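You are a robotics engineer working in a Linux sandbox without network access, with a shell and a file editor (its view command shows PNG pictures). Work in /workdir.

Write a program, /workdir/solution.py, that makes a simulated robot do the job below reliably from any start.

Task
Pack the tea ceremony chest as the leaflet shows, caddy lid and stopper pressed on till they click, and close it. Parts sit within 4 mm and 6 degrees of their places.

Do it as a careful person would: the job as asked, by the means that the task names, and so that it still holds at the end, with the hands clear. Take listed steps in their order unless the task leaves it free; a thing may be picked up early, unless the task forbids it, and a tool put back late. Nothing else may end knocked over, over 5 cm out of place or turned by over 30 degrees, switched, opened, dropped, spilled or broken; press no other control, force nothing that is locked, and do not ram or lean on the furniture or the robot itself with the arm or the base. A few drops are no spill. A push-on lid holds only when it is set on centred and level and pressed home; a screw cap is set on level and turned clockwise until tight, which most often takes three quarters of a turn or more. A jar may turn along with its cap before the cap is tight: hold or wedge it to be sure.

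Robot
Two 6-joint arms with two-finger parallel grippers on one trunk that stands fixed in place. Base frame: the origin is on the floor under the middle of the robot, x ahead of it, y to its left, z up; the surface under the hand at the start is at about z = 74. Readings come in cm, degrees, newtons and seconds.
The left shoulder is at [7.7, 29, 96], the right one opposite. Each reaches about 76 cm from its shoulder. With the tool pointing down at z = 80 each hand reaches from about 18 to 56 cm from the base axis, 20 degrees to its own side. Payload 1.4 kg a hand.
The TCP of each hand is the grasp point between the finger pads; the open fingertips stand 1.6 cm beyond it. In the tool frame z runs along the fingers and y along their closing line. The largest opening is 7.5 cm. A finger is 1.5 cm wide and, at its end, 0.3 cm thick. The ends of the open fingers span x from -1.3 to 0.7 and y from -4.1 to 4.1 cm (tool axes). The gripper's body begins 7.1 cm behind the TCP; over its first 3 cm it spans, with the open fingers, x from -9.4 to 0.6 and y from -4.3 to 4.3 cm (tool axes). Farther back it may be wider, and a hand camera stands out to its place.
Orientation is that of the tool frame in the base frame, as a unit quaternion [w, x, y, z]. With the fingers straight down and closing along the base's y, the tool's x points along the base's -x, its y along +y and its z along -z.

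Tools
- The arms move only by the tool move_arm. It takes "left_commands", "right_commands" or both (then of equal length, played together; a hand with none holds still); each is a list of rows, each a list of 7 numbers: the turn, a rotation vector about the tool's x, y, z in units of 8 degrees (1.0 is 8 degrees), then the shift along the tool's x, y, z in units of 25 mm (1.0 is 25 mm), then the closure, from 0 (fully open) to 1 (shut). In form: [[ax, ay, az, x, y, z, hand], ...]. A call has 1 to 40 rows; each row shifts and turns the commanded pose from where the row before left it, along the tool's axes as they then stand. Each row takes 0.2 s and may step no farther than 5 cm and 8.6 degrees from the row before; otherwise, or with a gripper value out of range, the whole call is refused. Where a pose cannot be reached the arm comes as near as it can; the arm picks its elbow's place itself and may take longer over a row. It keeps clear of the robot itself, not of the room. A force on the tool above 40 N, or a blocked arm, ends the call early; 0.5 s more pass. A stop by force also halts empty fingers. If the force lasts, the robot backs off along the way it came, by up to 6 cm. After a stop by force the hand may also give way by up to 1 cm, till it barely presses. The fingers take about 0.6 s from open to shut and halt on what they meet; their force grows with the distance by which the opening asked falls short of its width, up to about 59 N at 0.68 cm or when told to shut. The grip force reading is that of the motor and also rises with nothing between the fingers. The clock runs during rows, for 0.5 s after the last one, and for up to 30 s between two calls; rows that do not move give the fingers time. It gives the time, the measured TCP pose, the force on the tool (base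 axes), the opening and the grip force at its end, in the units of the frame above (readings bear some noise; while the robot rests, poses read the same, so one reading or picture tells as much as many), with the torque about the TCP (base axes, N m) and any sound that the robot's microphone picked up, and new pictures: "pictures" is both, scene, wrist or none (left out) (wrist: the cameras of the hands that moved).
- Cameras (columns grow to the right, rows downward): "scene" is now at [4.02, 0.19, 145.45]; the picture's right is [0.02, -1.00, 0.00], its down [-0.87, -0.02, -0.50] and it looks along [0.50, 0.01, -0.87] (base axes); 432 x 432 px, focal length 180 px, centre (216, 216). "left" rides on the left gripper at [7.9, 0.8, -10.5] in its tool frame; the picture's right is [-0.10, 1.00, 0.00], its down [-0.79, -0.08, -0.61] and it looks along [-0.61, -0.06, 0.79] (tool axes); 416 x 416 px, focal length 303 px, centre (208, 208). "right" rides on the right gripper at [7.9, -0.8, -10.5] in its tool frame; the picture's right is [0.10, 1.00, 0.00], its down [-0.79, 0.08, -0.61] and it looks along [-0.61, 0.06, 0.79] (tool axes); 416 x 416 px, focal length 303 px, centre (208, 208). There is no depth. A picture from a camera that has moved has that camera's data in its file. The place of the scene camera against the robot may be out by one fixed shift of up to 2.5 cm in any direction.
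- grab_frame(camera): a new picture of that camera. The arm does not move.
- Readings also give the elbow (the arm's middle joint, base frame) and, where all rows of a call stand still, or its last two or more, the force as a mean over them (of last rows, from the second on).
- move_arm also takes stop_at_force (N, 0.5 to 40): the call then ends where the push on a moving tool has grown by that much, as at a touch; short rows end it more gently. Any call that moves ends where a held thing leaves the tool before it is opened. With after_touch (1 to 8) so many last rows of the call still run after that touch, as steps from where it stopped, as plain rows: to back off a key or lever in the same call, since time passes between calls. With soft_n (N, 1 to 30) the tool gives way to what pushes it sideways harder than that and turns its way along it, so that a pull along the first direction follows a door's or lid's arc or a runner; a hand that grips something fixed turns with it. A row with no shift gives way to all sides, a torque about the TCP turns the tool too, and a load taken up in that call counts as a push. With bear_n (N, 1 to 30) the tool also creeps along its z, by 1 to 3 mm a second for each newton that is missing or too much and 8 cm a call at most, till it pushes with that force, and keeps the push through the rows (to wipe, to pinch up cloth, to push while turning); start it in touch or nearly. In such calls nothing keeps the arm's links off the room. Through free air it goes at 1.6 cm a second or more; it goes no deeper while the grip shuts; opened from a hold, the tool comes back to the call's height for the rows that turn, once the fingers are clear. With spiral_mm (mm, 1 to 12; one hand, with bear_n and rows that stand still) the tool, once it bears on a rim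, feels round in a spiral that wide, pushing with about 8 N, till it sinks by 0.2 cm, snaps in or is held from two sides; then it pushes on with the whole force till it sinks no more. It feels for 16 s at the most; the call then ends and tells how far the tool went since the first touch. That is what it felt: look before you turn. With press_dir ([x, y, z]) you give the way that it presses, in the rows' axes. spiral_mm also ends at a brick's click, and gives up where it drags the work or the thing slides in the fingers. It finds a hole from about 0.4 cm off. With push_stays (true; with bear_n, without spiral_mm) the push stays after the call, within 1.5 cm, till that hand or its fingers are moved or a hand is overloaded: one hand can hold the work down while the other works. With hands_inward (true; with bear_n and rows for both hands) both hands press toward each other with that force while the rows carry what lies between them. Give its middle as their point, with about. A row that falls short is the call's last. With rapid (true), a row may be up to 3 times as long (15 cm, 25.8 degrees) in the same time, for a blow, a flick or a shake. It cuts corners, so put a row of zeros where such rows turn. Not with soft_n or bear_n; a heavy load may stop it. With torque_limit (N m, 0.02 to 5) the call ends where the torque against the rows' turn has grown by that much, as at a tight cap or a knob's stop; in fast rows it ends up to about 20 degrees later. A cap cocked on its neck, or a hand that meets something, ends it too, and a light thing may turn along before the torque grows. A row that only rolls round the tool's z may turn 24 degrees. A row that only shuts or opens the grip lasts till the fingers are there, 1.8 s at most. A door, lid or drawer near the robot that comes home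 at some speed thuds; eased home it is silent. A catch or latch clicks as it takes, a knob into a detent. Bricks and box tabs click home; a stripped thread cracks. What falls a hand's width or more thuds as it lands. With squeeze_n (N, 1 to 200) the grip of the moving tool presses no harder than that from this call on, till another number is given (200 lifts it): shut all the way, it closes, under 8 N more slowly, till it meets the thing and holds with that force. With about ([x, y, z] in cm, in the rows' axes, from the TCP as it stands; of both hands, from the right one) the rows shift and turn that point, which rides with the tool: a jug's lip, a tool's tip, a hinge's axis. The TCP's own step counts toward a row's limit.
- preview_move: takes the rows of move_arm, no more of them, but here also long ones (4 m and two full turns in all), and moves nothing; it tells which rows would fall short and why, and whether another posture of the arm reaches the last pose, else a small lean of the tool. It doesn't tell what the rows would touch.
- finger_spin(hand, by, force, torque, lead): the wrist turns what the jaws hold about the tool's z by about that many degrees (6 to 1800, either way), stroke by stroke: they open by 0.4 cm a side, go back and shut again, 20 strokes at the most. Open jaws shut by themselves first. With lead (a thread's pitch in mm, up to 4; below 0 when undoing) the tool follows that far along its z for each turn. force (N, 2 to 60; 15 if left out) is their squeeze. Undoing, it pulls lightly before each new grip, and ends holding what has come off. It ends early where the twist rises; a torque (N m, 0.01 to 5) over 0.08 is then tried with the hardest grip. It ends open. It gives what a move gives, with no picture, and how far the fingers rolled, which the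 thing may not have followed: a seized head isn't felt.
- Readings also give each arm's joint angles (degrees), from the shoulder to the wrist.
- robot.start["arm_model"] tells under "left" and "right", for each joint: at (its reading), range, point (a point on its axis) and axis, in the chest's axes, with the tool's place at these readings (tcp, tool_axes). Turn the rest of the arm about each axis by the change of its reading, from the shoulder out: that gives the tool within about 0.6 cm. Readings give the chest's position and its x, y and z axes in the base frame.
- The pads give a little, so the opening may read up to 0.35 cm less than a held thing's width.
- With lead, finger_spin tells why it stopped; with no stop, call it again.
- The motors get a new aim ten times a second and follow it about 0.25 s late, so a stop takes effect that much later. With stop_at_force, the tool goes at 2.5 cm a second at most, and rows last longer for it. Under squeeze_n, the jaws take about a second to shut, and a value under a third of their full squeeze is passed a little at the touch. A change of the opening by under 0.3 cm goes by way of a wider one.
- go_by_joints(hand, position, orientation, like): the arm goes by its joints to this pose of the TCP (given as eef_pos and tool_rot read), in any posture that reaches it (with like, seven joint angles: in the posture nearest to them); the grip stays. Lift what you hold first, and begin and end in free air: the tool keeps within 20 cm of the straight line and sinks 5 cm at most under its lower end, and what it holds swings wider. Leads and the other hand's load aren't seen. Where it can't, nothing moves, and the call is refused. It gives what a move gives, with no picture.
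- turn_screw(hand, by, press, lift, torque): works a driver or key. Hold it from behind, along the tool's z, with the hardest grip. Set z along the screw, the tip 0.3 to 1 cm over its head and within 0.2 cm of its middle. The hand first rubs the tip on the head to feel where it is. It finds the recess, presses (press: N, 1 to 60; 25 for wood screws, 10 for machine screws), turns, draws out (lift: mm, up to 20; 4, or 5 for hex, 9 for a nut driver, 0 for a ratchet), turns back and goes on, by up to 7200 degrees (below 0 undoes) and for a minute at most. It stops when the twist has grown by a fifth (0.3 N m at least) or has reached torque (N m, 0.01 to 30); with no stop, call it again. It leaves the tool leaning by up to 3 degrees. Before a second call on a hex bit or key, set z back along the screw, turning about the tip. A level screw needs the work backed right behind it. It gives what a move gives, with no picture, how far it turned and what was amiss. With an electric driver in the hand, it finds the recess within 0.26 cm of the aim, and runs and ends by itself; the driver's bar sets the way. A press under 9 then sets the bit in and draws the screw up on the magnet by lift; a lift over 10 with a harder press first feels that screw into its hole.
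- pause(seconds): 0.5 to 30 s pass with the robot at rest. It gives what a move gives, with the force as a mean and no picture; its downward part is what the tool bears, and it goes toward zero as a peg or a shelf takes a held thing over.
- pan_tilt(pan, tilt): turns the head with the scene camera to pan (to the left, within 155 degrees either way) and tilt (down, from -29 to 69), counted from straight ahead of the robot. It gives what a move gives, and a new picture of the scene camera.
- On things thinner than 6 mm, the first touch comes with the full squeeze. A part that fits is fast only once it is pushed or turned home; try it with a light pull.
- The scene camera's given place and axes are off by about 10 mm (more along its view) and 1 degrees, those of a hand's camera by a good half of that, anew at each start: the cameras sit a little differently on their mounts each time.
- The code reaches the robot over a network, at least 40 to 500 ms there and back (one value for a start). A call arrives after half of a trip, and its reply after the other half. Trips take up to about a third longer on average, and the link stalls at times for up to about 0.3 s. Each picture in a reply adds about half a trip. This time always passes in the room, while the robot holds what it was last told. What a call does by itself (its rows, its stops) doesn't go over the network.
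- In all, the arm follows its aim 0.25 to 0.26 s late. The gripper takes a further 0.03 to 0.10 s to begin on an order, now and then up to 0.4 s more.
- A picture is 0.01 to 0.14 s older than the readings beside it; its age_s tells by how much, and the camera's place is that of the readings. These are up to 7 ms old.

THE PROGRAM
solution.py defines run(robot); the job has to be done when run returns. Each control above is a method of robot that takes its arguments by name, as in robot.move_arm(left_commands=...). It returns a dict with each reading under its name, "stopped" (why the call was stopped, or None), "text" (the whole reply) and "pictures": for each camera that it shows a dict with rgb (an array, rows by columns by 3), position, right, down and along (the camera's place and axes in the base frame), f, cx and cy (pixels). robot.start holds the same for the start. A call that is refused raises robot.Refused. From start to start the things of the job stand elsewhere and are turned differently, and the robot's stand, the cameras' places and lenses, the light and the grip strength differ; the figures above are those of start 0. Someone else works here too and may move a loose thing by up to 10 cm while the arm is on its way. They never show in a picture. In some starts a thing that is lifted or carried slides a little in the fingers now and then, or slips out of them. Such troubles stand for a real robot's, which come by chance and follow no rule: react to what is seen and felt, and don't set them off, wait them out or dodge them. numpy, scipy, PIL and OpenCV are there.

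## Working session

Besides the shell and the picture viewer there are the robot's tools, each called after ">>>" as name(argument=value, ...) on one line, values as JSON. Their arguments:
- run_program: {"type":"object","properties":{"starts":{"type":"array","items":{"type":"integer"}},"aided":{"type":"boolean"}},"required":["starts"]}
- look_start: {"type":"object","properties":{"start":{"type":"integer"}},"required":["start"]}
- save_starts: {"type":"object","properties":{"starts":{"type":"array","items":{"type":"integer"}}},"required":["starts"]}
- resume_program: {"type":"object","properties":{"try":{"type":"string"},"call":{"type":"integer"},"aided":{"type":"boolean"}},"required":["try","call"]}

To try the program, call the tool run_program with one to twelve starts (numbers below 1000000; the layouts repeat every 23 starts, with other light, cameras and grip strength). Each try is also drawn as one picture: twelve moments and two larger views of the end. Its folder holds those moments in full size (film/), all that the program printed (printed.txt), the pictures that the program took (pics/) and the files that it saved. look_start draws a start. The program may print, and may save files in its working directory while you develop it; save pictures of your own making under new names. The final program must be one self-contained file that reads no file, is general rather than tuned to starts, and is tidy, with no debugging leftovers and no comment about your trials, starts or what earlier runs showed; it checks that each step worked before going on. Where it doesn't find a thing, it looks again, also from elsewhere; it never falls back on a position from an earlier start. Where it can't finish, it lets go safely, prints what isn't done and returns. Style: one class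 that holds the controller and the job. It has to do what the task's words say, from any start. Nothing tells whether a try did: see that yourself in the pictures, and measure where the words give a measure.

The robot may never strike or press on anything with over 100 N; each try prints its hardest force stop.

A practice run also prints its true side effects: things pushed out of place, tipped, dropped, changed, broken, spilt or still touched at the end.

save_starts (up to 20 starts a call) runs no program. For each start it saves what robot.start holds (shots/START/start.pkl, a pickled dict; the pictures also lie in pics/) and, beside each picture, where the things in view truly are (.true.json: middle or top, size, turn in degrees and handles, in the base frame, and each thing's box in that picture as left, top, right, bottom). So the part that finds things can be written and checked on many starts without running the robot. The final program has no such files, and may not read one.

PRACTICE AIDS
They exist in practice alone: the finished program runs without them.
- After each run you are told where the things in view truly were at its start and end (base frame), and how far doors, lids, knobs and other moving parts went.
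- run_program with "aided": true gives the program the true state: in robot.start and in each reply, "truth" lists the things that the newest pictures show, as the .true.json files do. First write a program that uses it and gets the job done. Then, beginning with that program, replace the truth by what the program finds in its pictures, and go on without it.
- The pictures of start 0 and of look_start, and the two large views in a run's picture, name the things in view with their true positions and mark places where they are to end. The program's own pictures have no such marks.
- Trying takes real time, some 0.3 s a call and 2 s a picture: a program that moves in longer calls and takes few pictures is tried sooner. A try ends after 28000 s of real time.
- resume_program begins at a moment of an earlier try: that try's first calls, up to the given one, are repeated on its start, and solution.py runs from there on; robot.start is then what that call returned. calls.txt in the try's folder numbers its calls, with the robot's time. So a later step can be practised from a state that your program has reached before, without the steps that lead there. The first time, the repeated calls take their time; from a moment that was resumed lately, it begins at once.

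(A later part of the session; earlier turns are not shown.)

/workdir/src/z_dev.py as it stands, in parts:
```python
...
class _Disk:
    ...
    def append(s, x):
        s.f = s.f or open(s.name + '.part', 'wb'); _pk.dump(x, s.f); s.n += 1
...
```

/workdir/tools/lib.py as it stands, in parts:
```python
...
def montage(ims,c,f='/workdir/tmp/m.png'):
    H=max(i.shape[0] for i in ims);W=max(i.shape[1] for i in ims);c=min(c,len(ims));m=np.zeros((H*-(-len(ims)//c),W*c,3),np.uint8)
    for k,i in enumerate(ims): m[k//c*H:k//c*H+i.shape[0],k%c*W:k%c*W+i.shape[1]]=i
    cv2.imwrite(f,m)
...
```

View /workdir/tmp/in4.png

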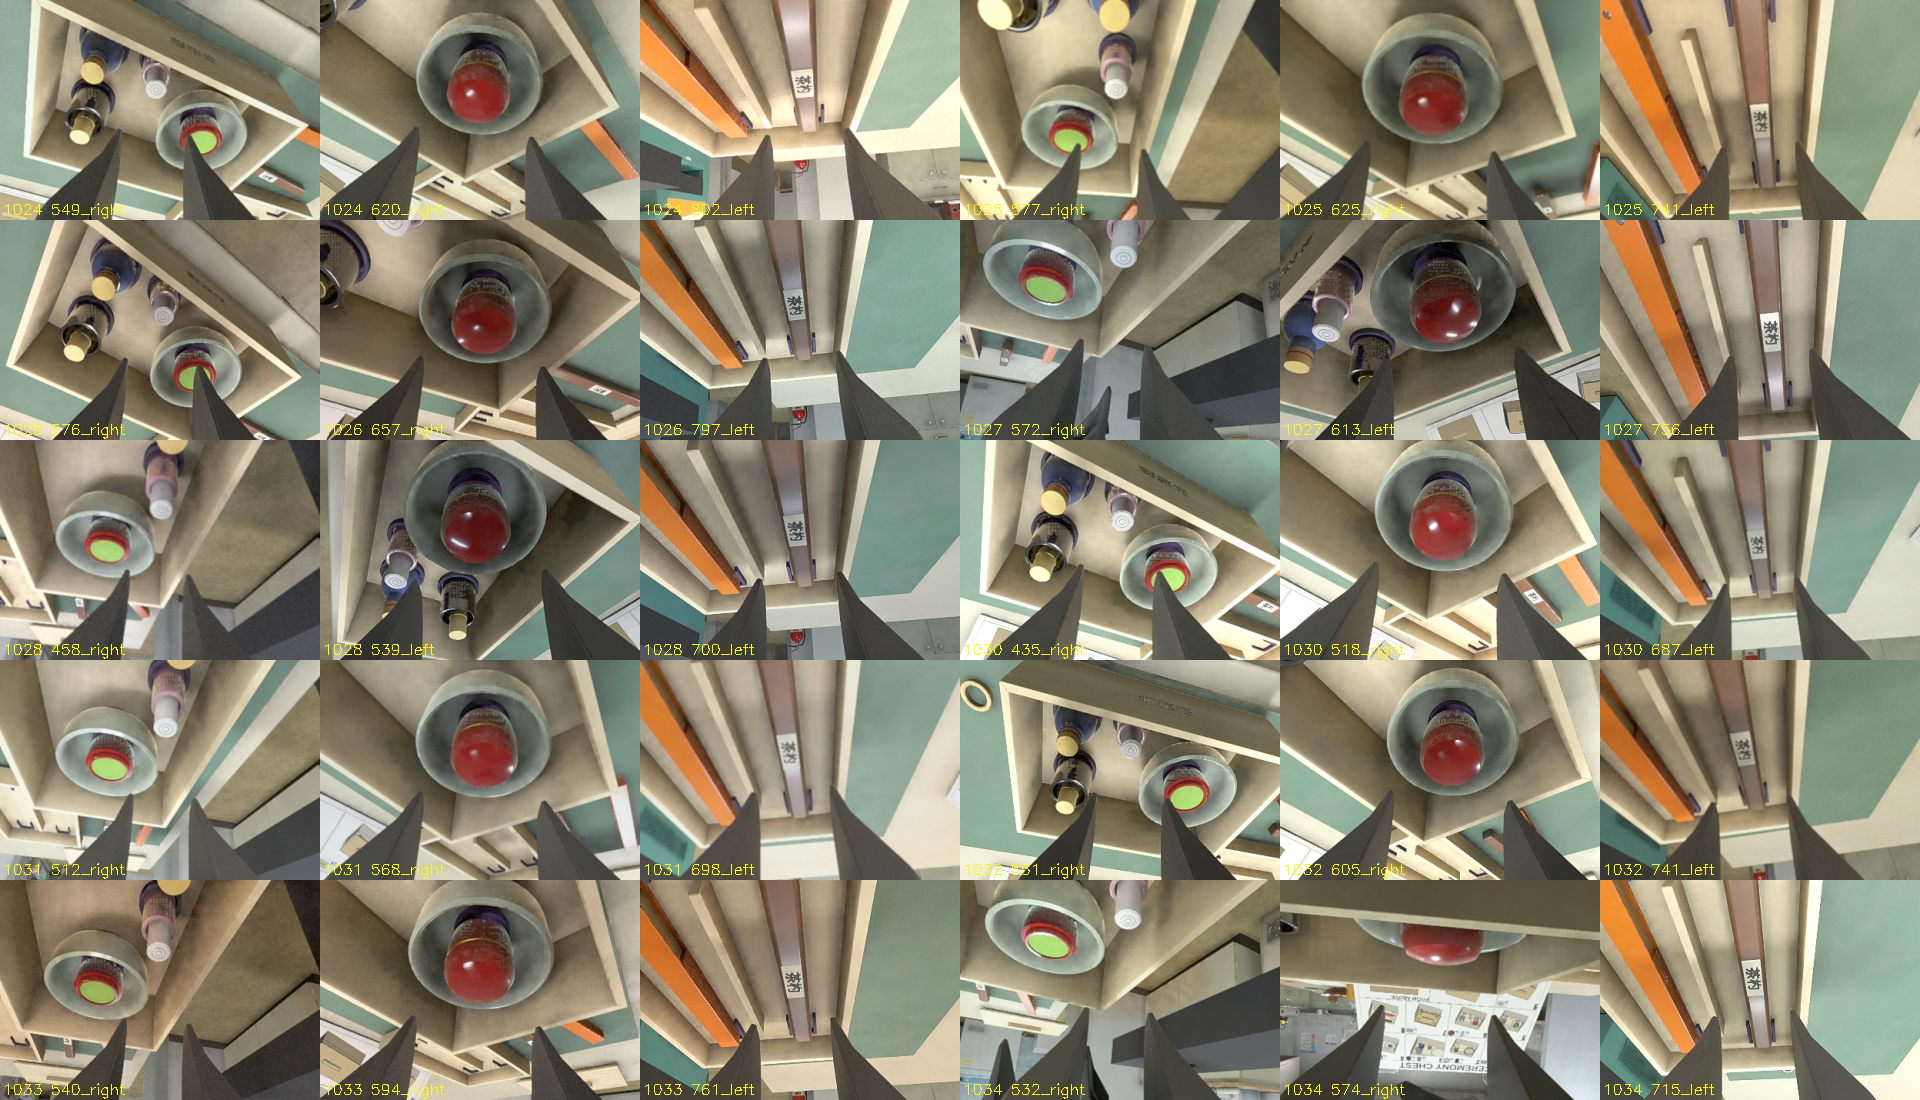

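View /workdir/tmp/s.png

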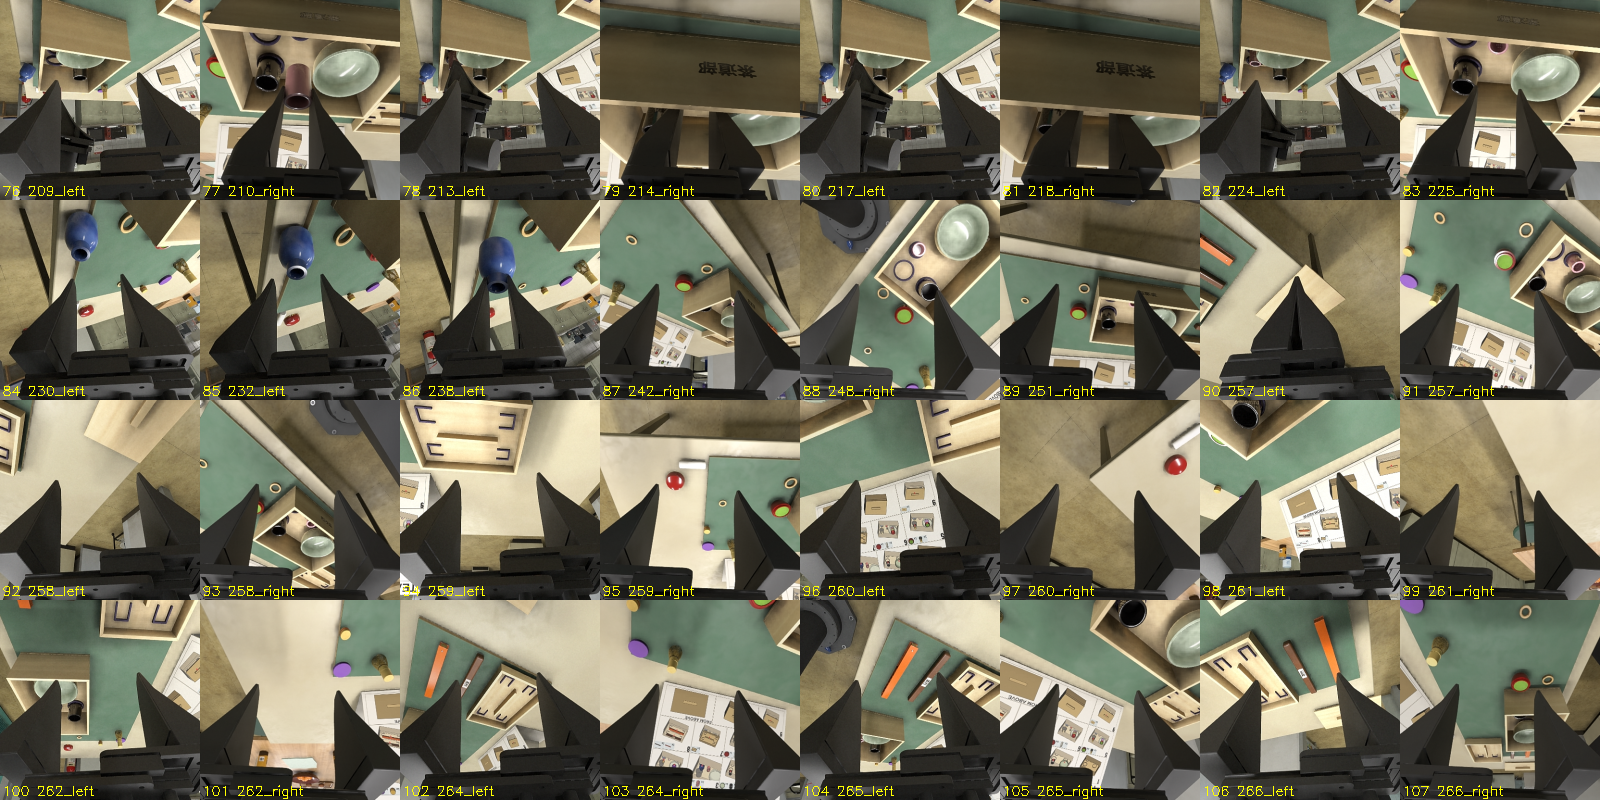

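View /workdir/runs/040_start1029/film.png

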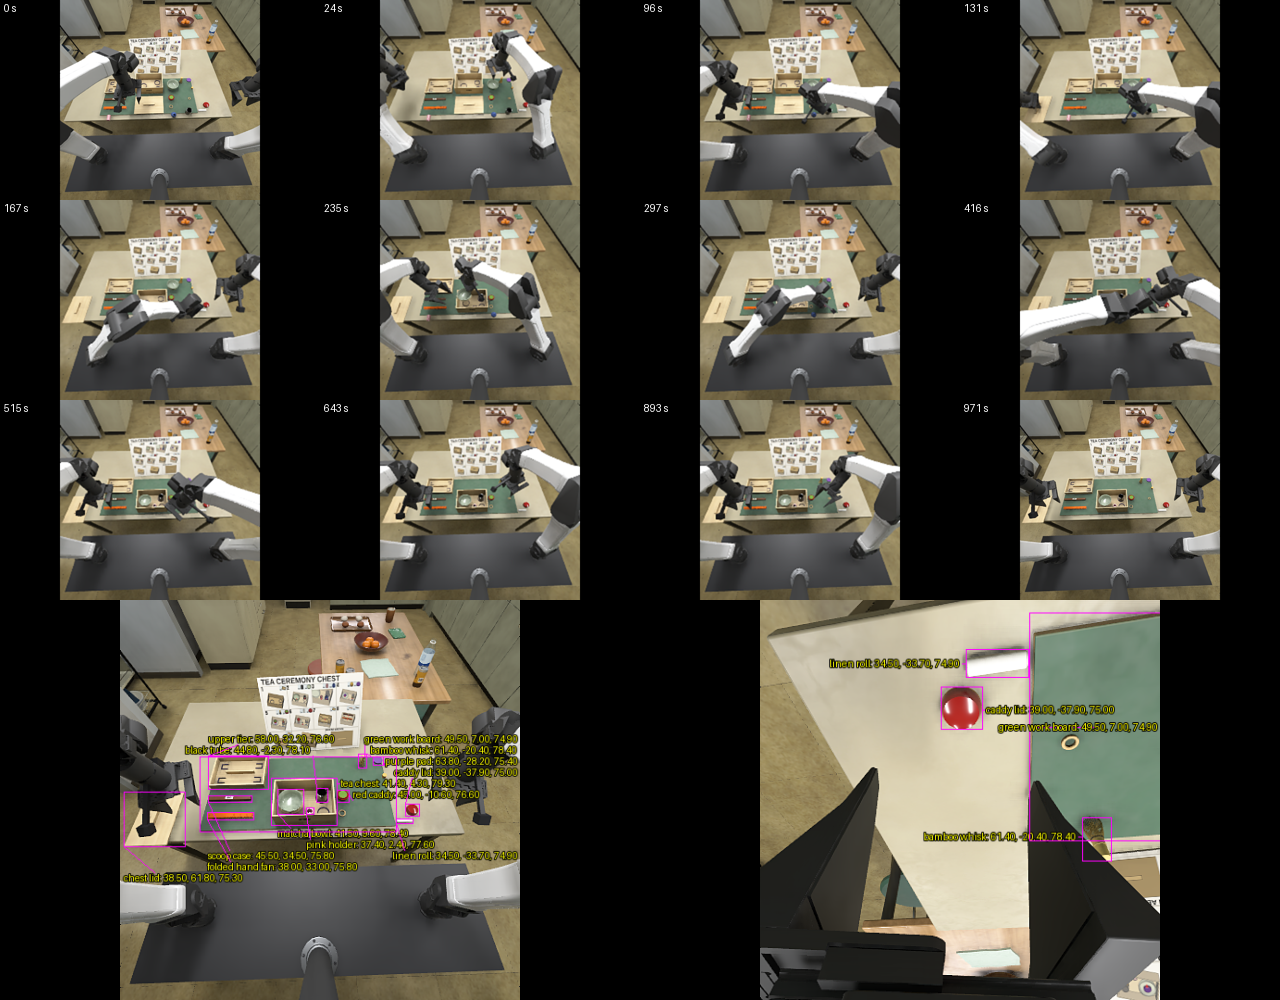

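```bash
cd /workdir/tools; rm -f ../tmp/z.png; python - <<'E'
from lib import *
R='/workdir/runs/040_start%s/pics/'
def F(s): return sorted(glob.glob(R%s+'*.png'),key=lambda f:(int(f.split('/')[-1].split('_')[0]),f))
def lab(im,t):
    im=(255*(cv2.resize(im,(280,280),interpolation=cv2.INTER_CUBIC)/255.)**.75).astype(np.uint8);cv2.putText(im,t,(2,274),0,.5,(0,255,255));return im
o=[lab(cv2.imread(R%1029+'248_right.png')[30:150,50:170],'1029 zoom')]
for s,n in((1031,'511_left'),(1033,'539_left'),(1034,'531_left')): o.append(lab(cv2.imread(R%s+n+'.png'),'%d %s'%(s,n)))
f=F(1026)
for k in range(72,96,3): o.append(lab(cv2.imread(f[k]),'1026 '+f[k].split('/')[-1][:-4]))
montage(o,6,'/workdir/tmp/z.png')
E
cd ..; cmp solution.py runs/040_start1034/solution.py && echo same; grep -n "^class \|^import \|^from " solution.py; grep -n -i "open(\|pickle\|truth\|debug\|trial\|TODO\|start [0-9]\|earlier run" solution.py; grep -n "print(" solution.py; python -m pyflakes solution.py 2>&1 | head -5
```

```text
same
6:from contextlib import suppress
7:from copy import deepcopy
8:from functools import lru_cache
9:from types import SimpleNamespace as Record
11:import cv2
12:import numpy as np
13:from scipy.spatial.distance import cdist
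1302:class Packer:
2281:                print("Trying again:", trouble)
2416:            print("The %s is in: %.1f mm, %.1f degrees off." % (name, 10 * off, angle / DEG))
2441:        print("The chest is packed and closed.")
2443:        print("Stopped: %s.  Not done: %s." % (trouble, ", ".join(name for name in PLACES if name not in packer.done)))
python3.13: No module named pyflakes
```

View /workdir/tmp/z.png

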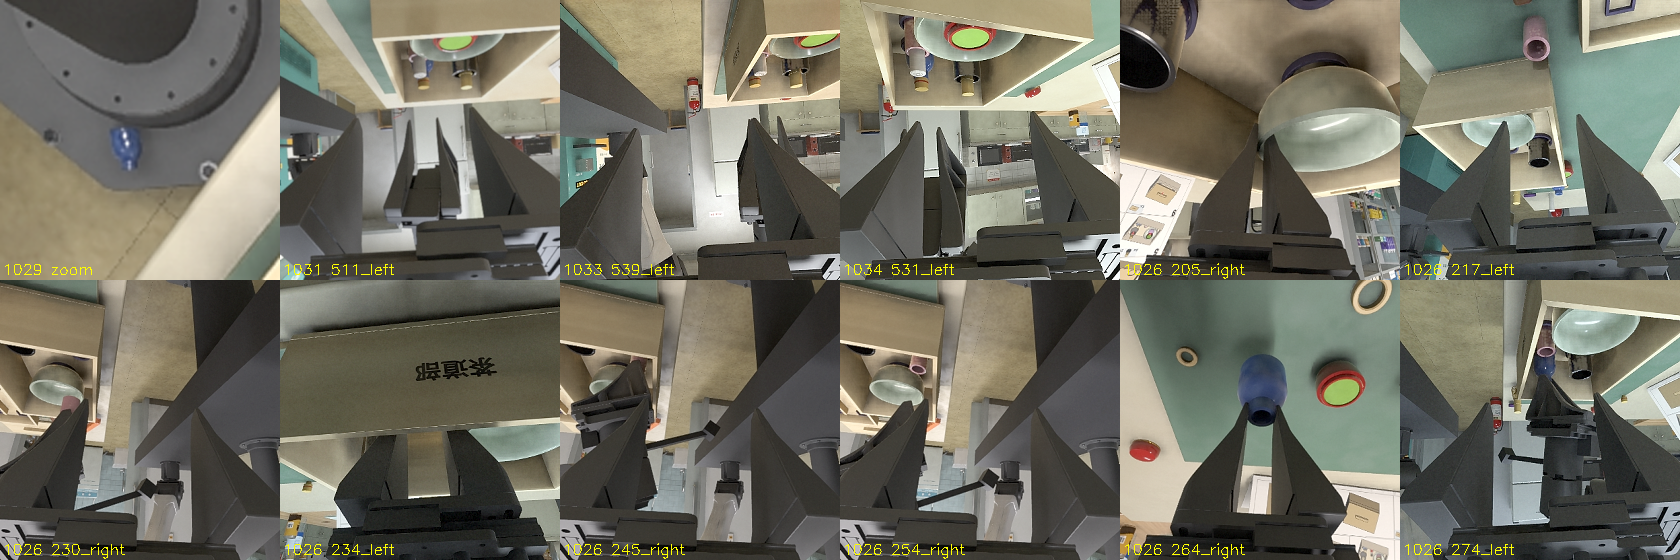

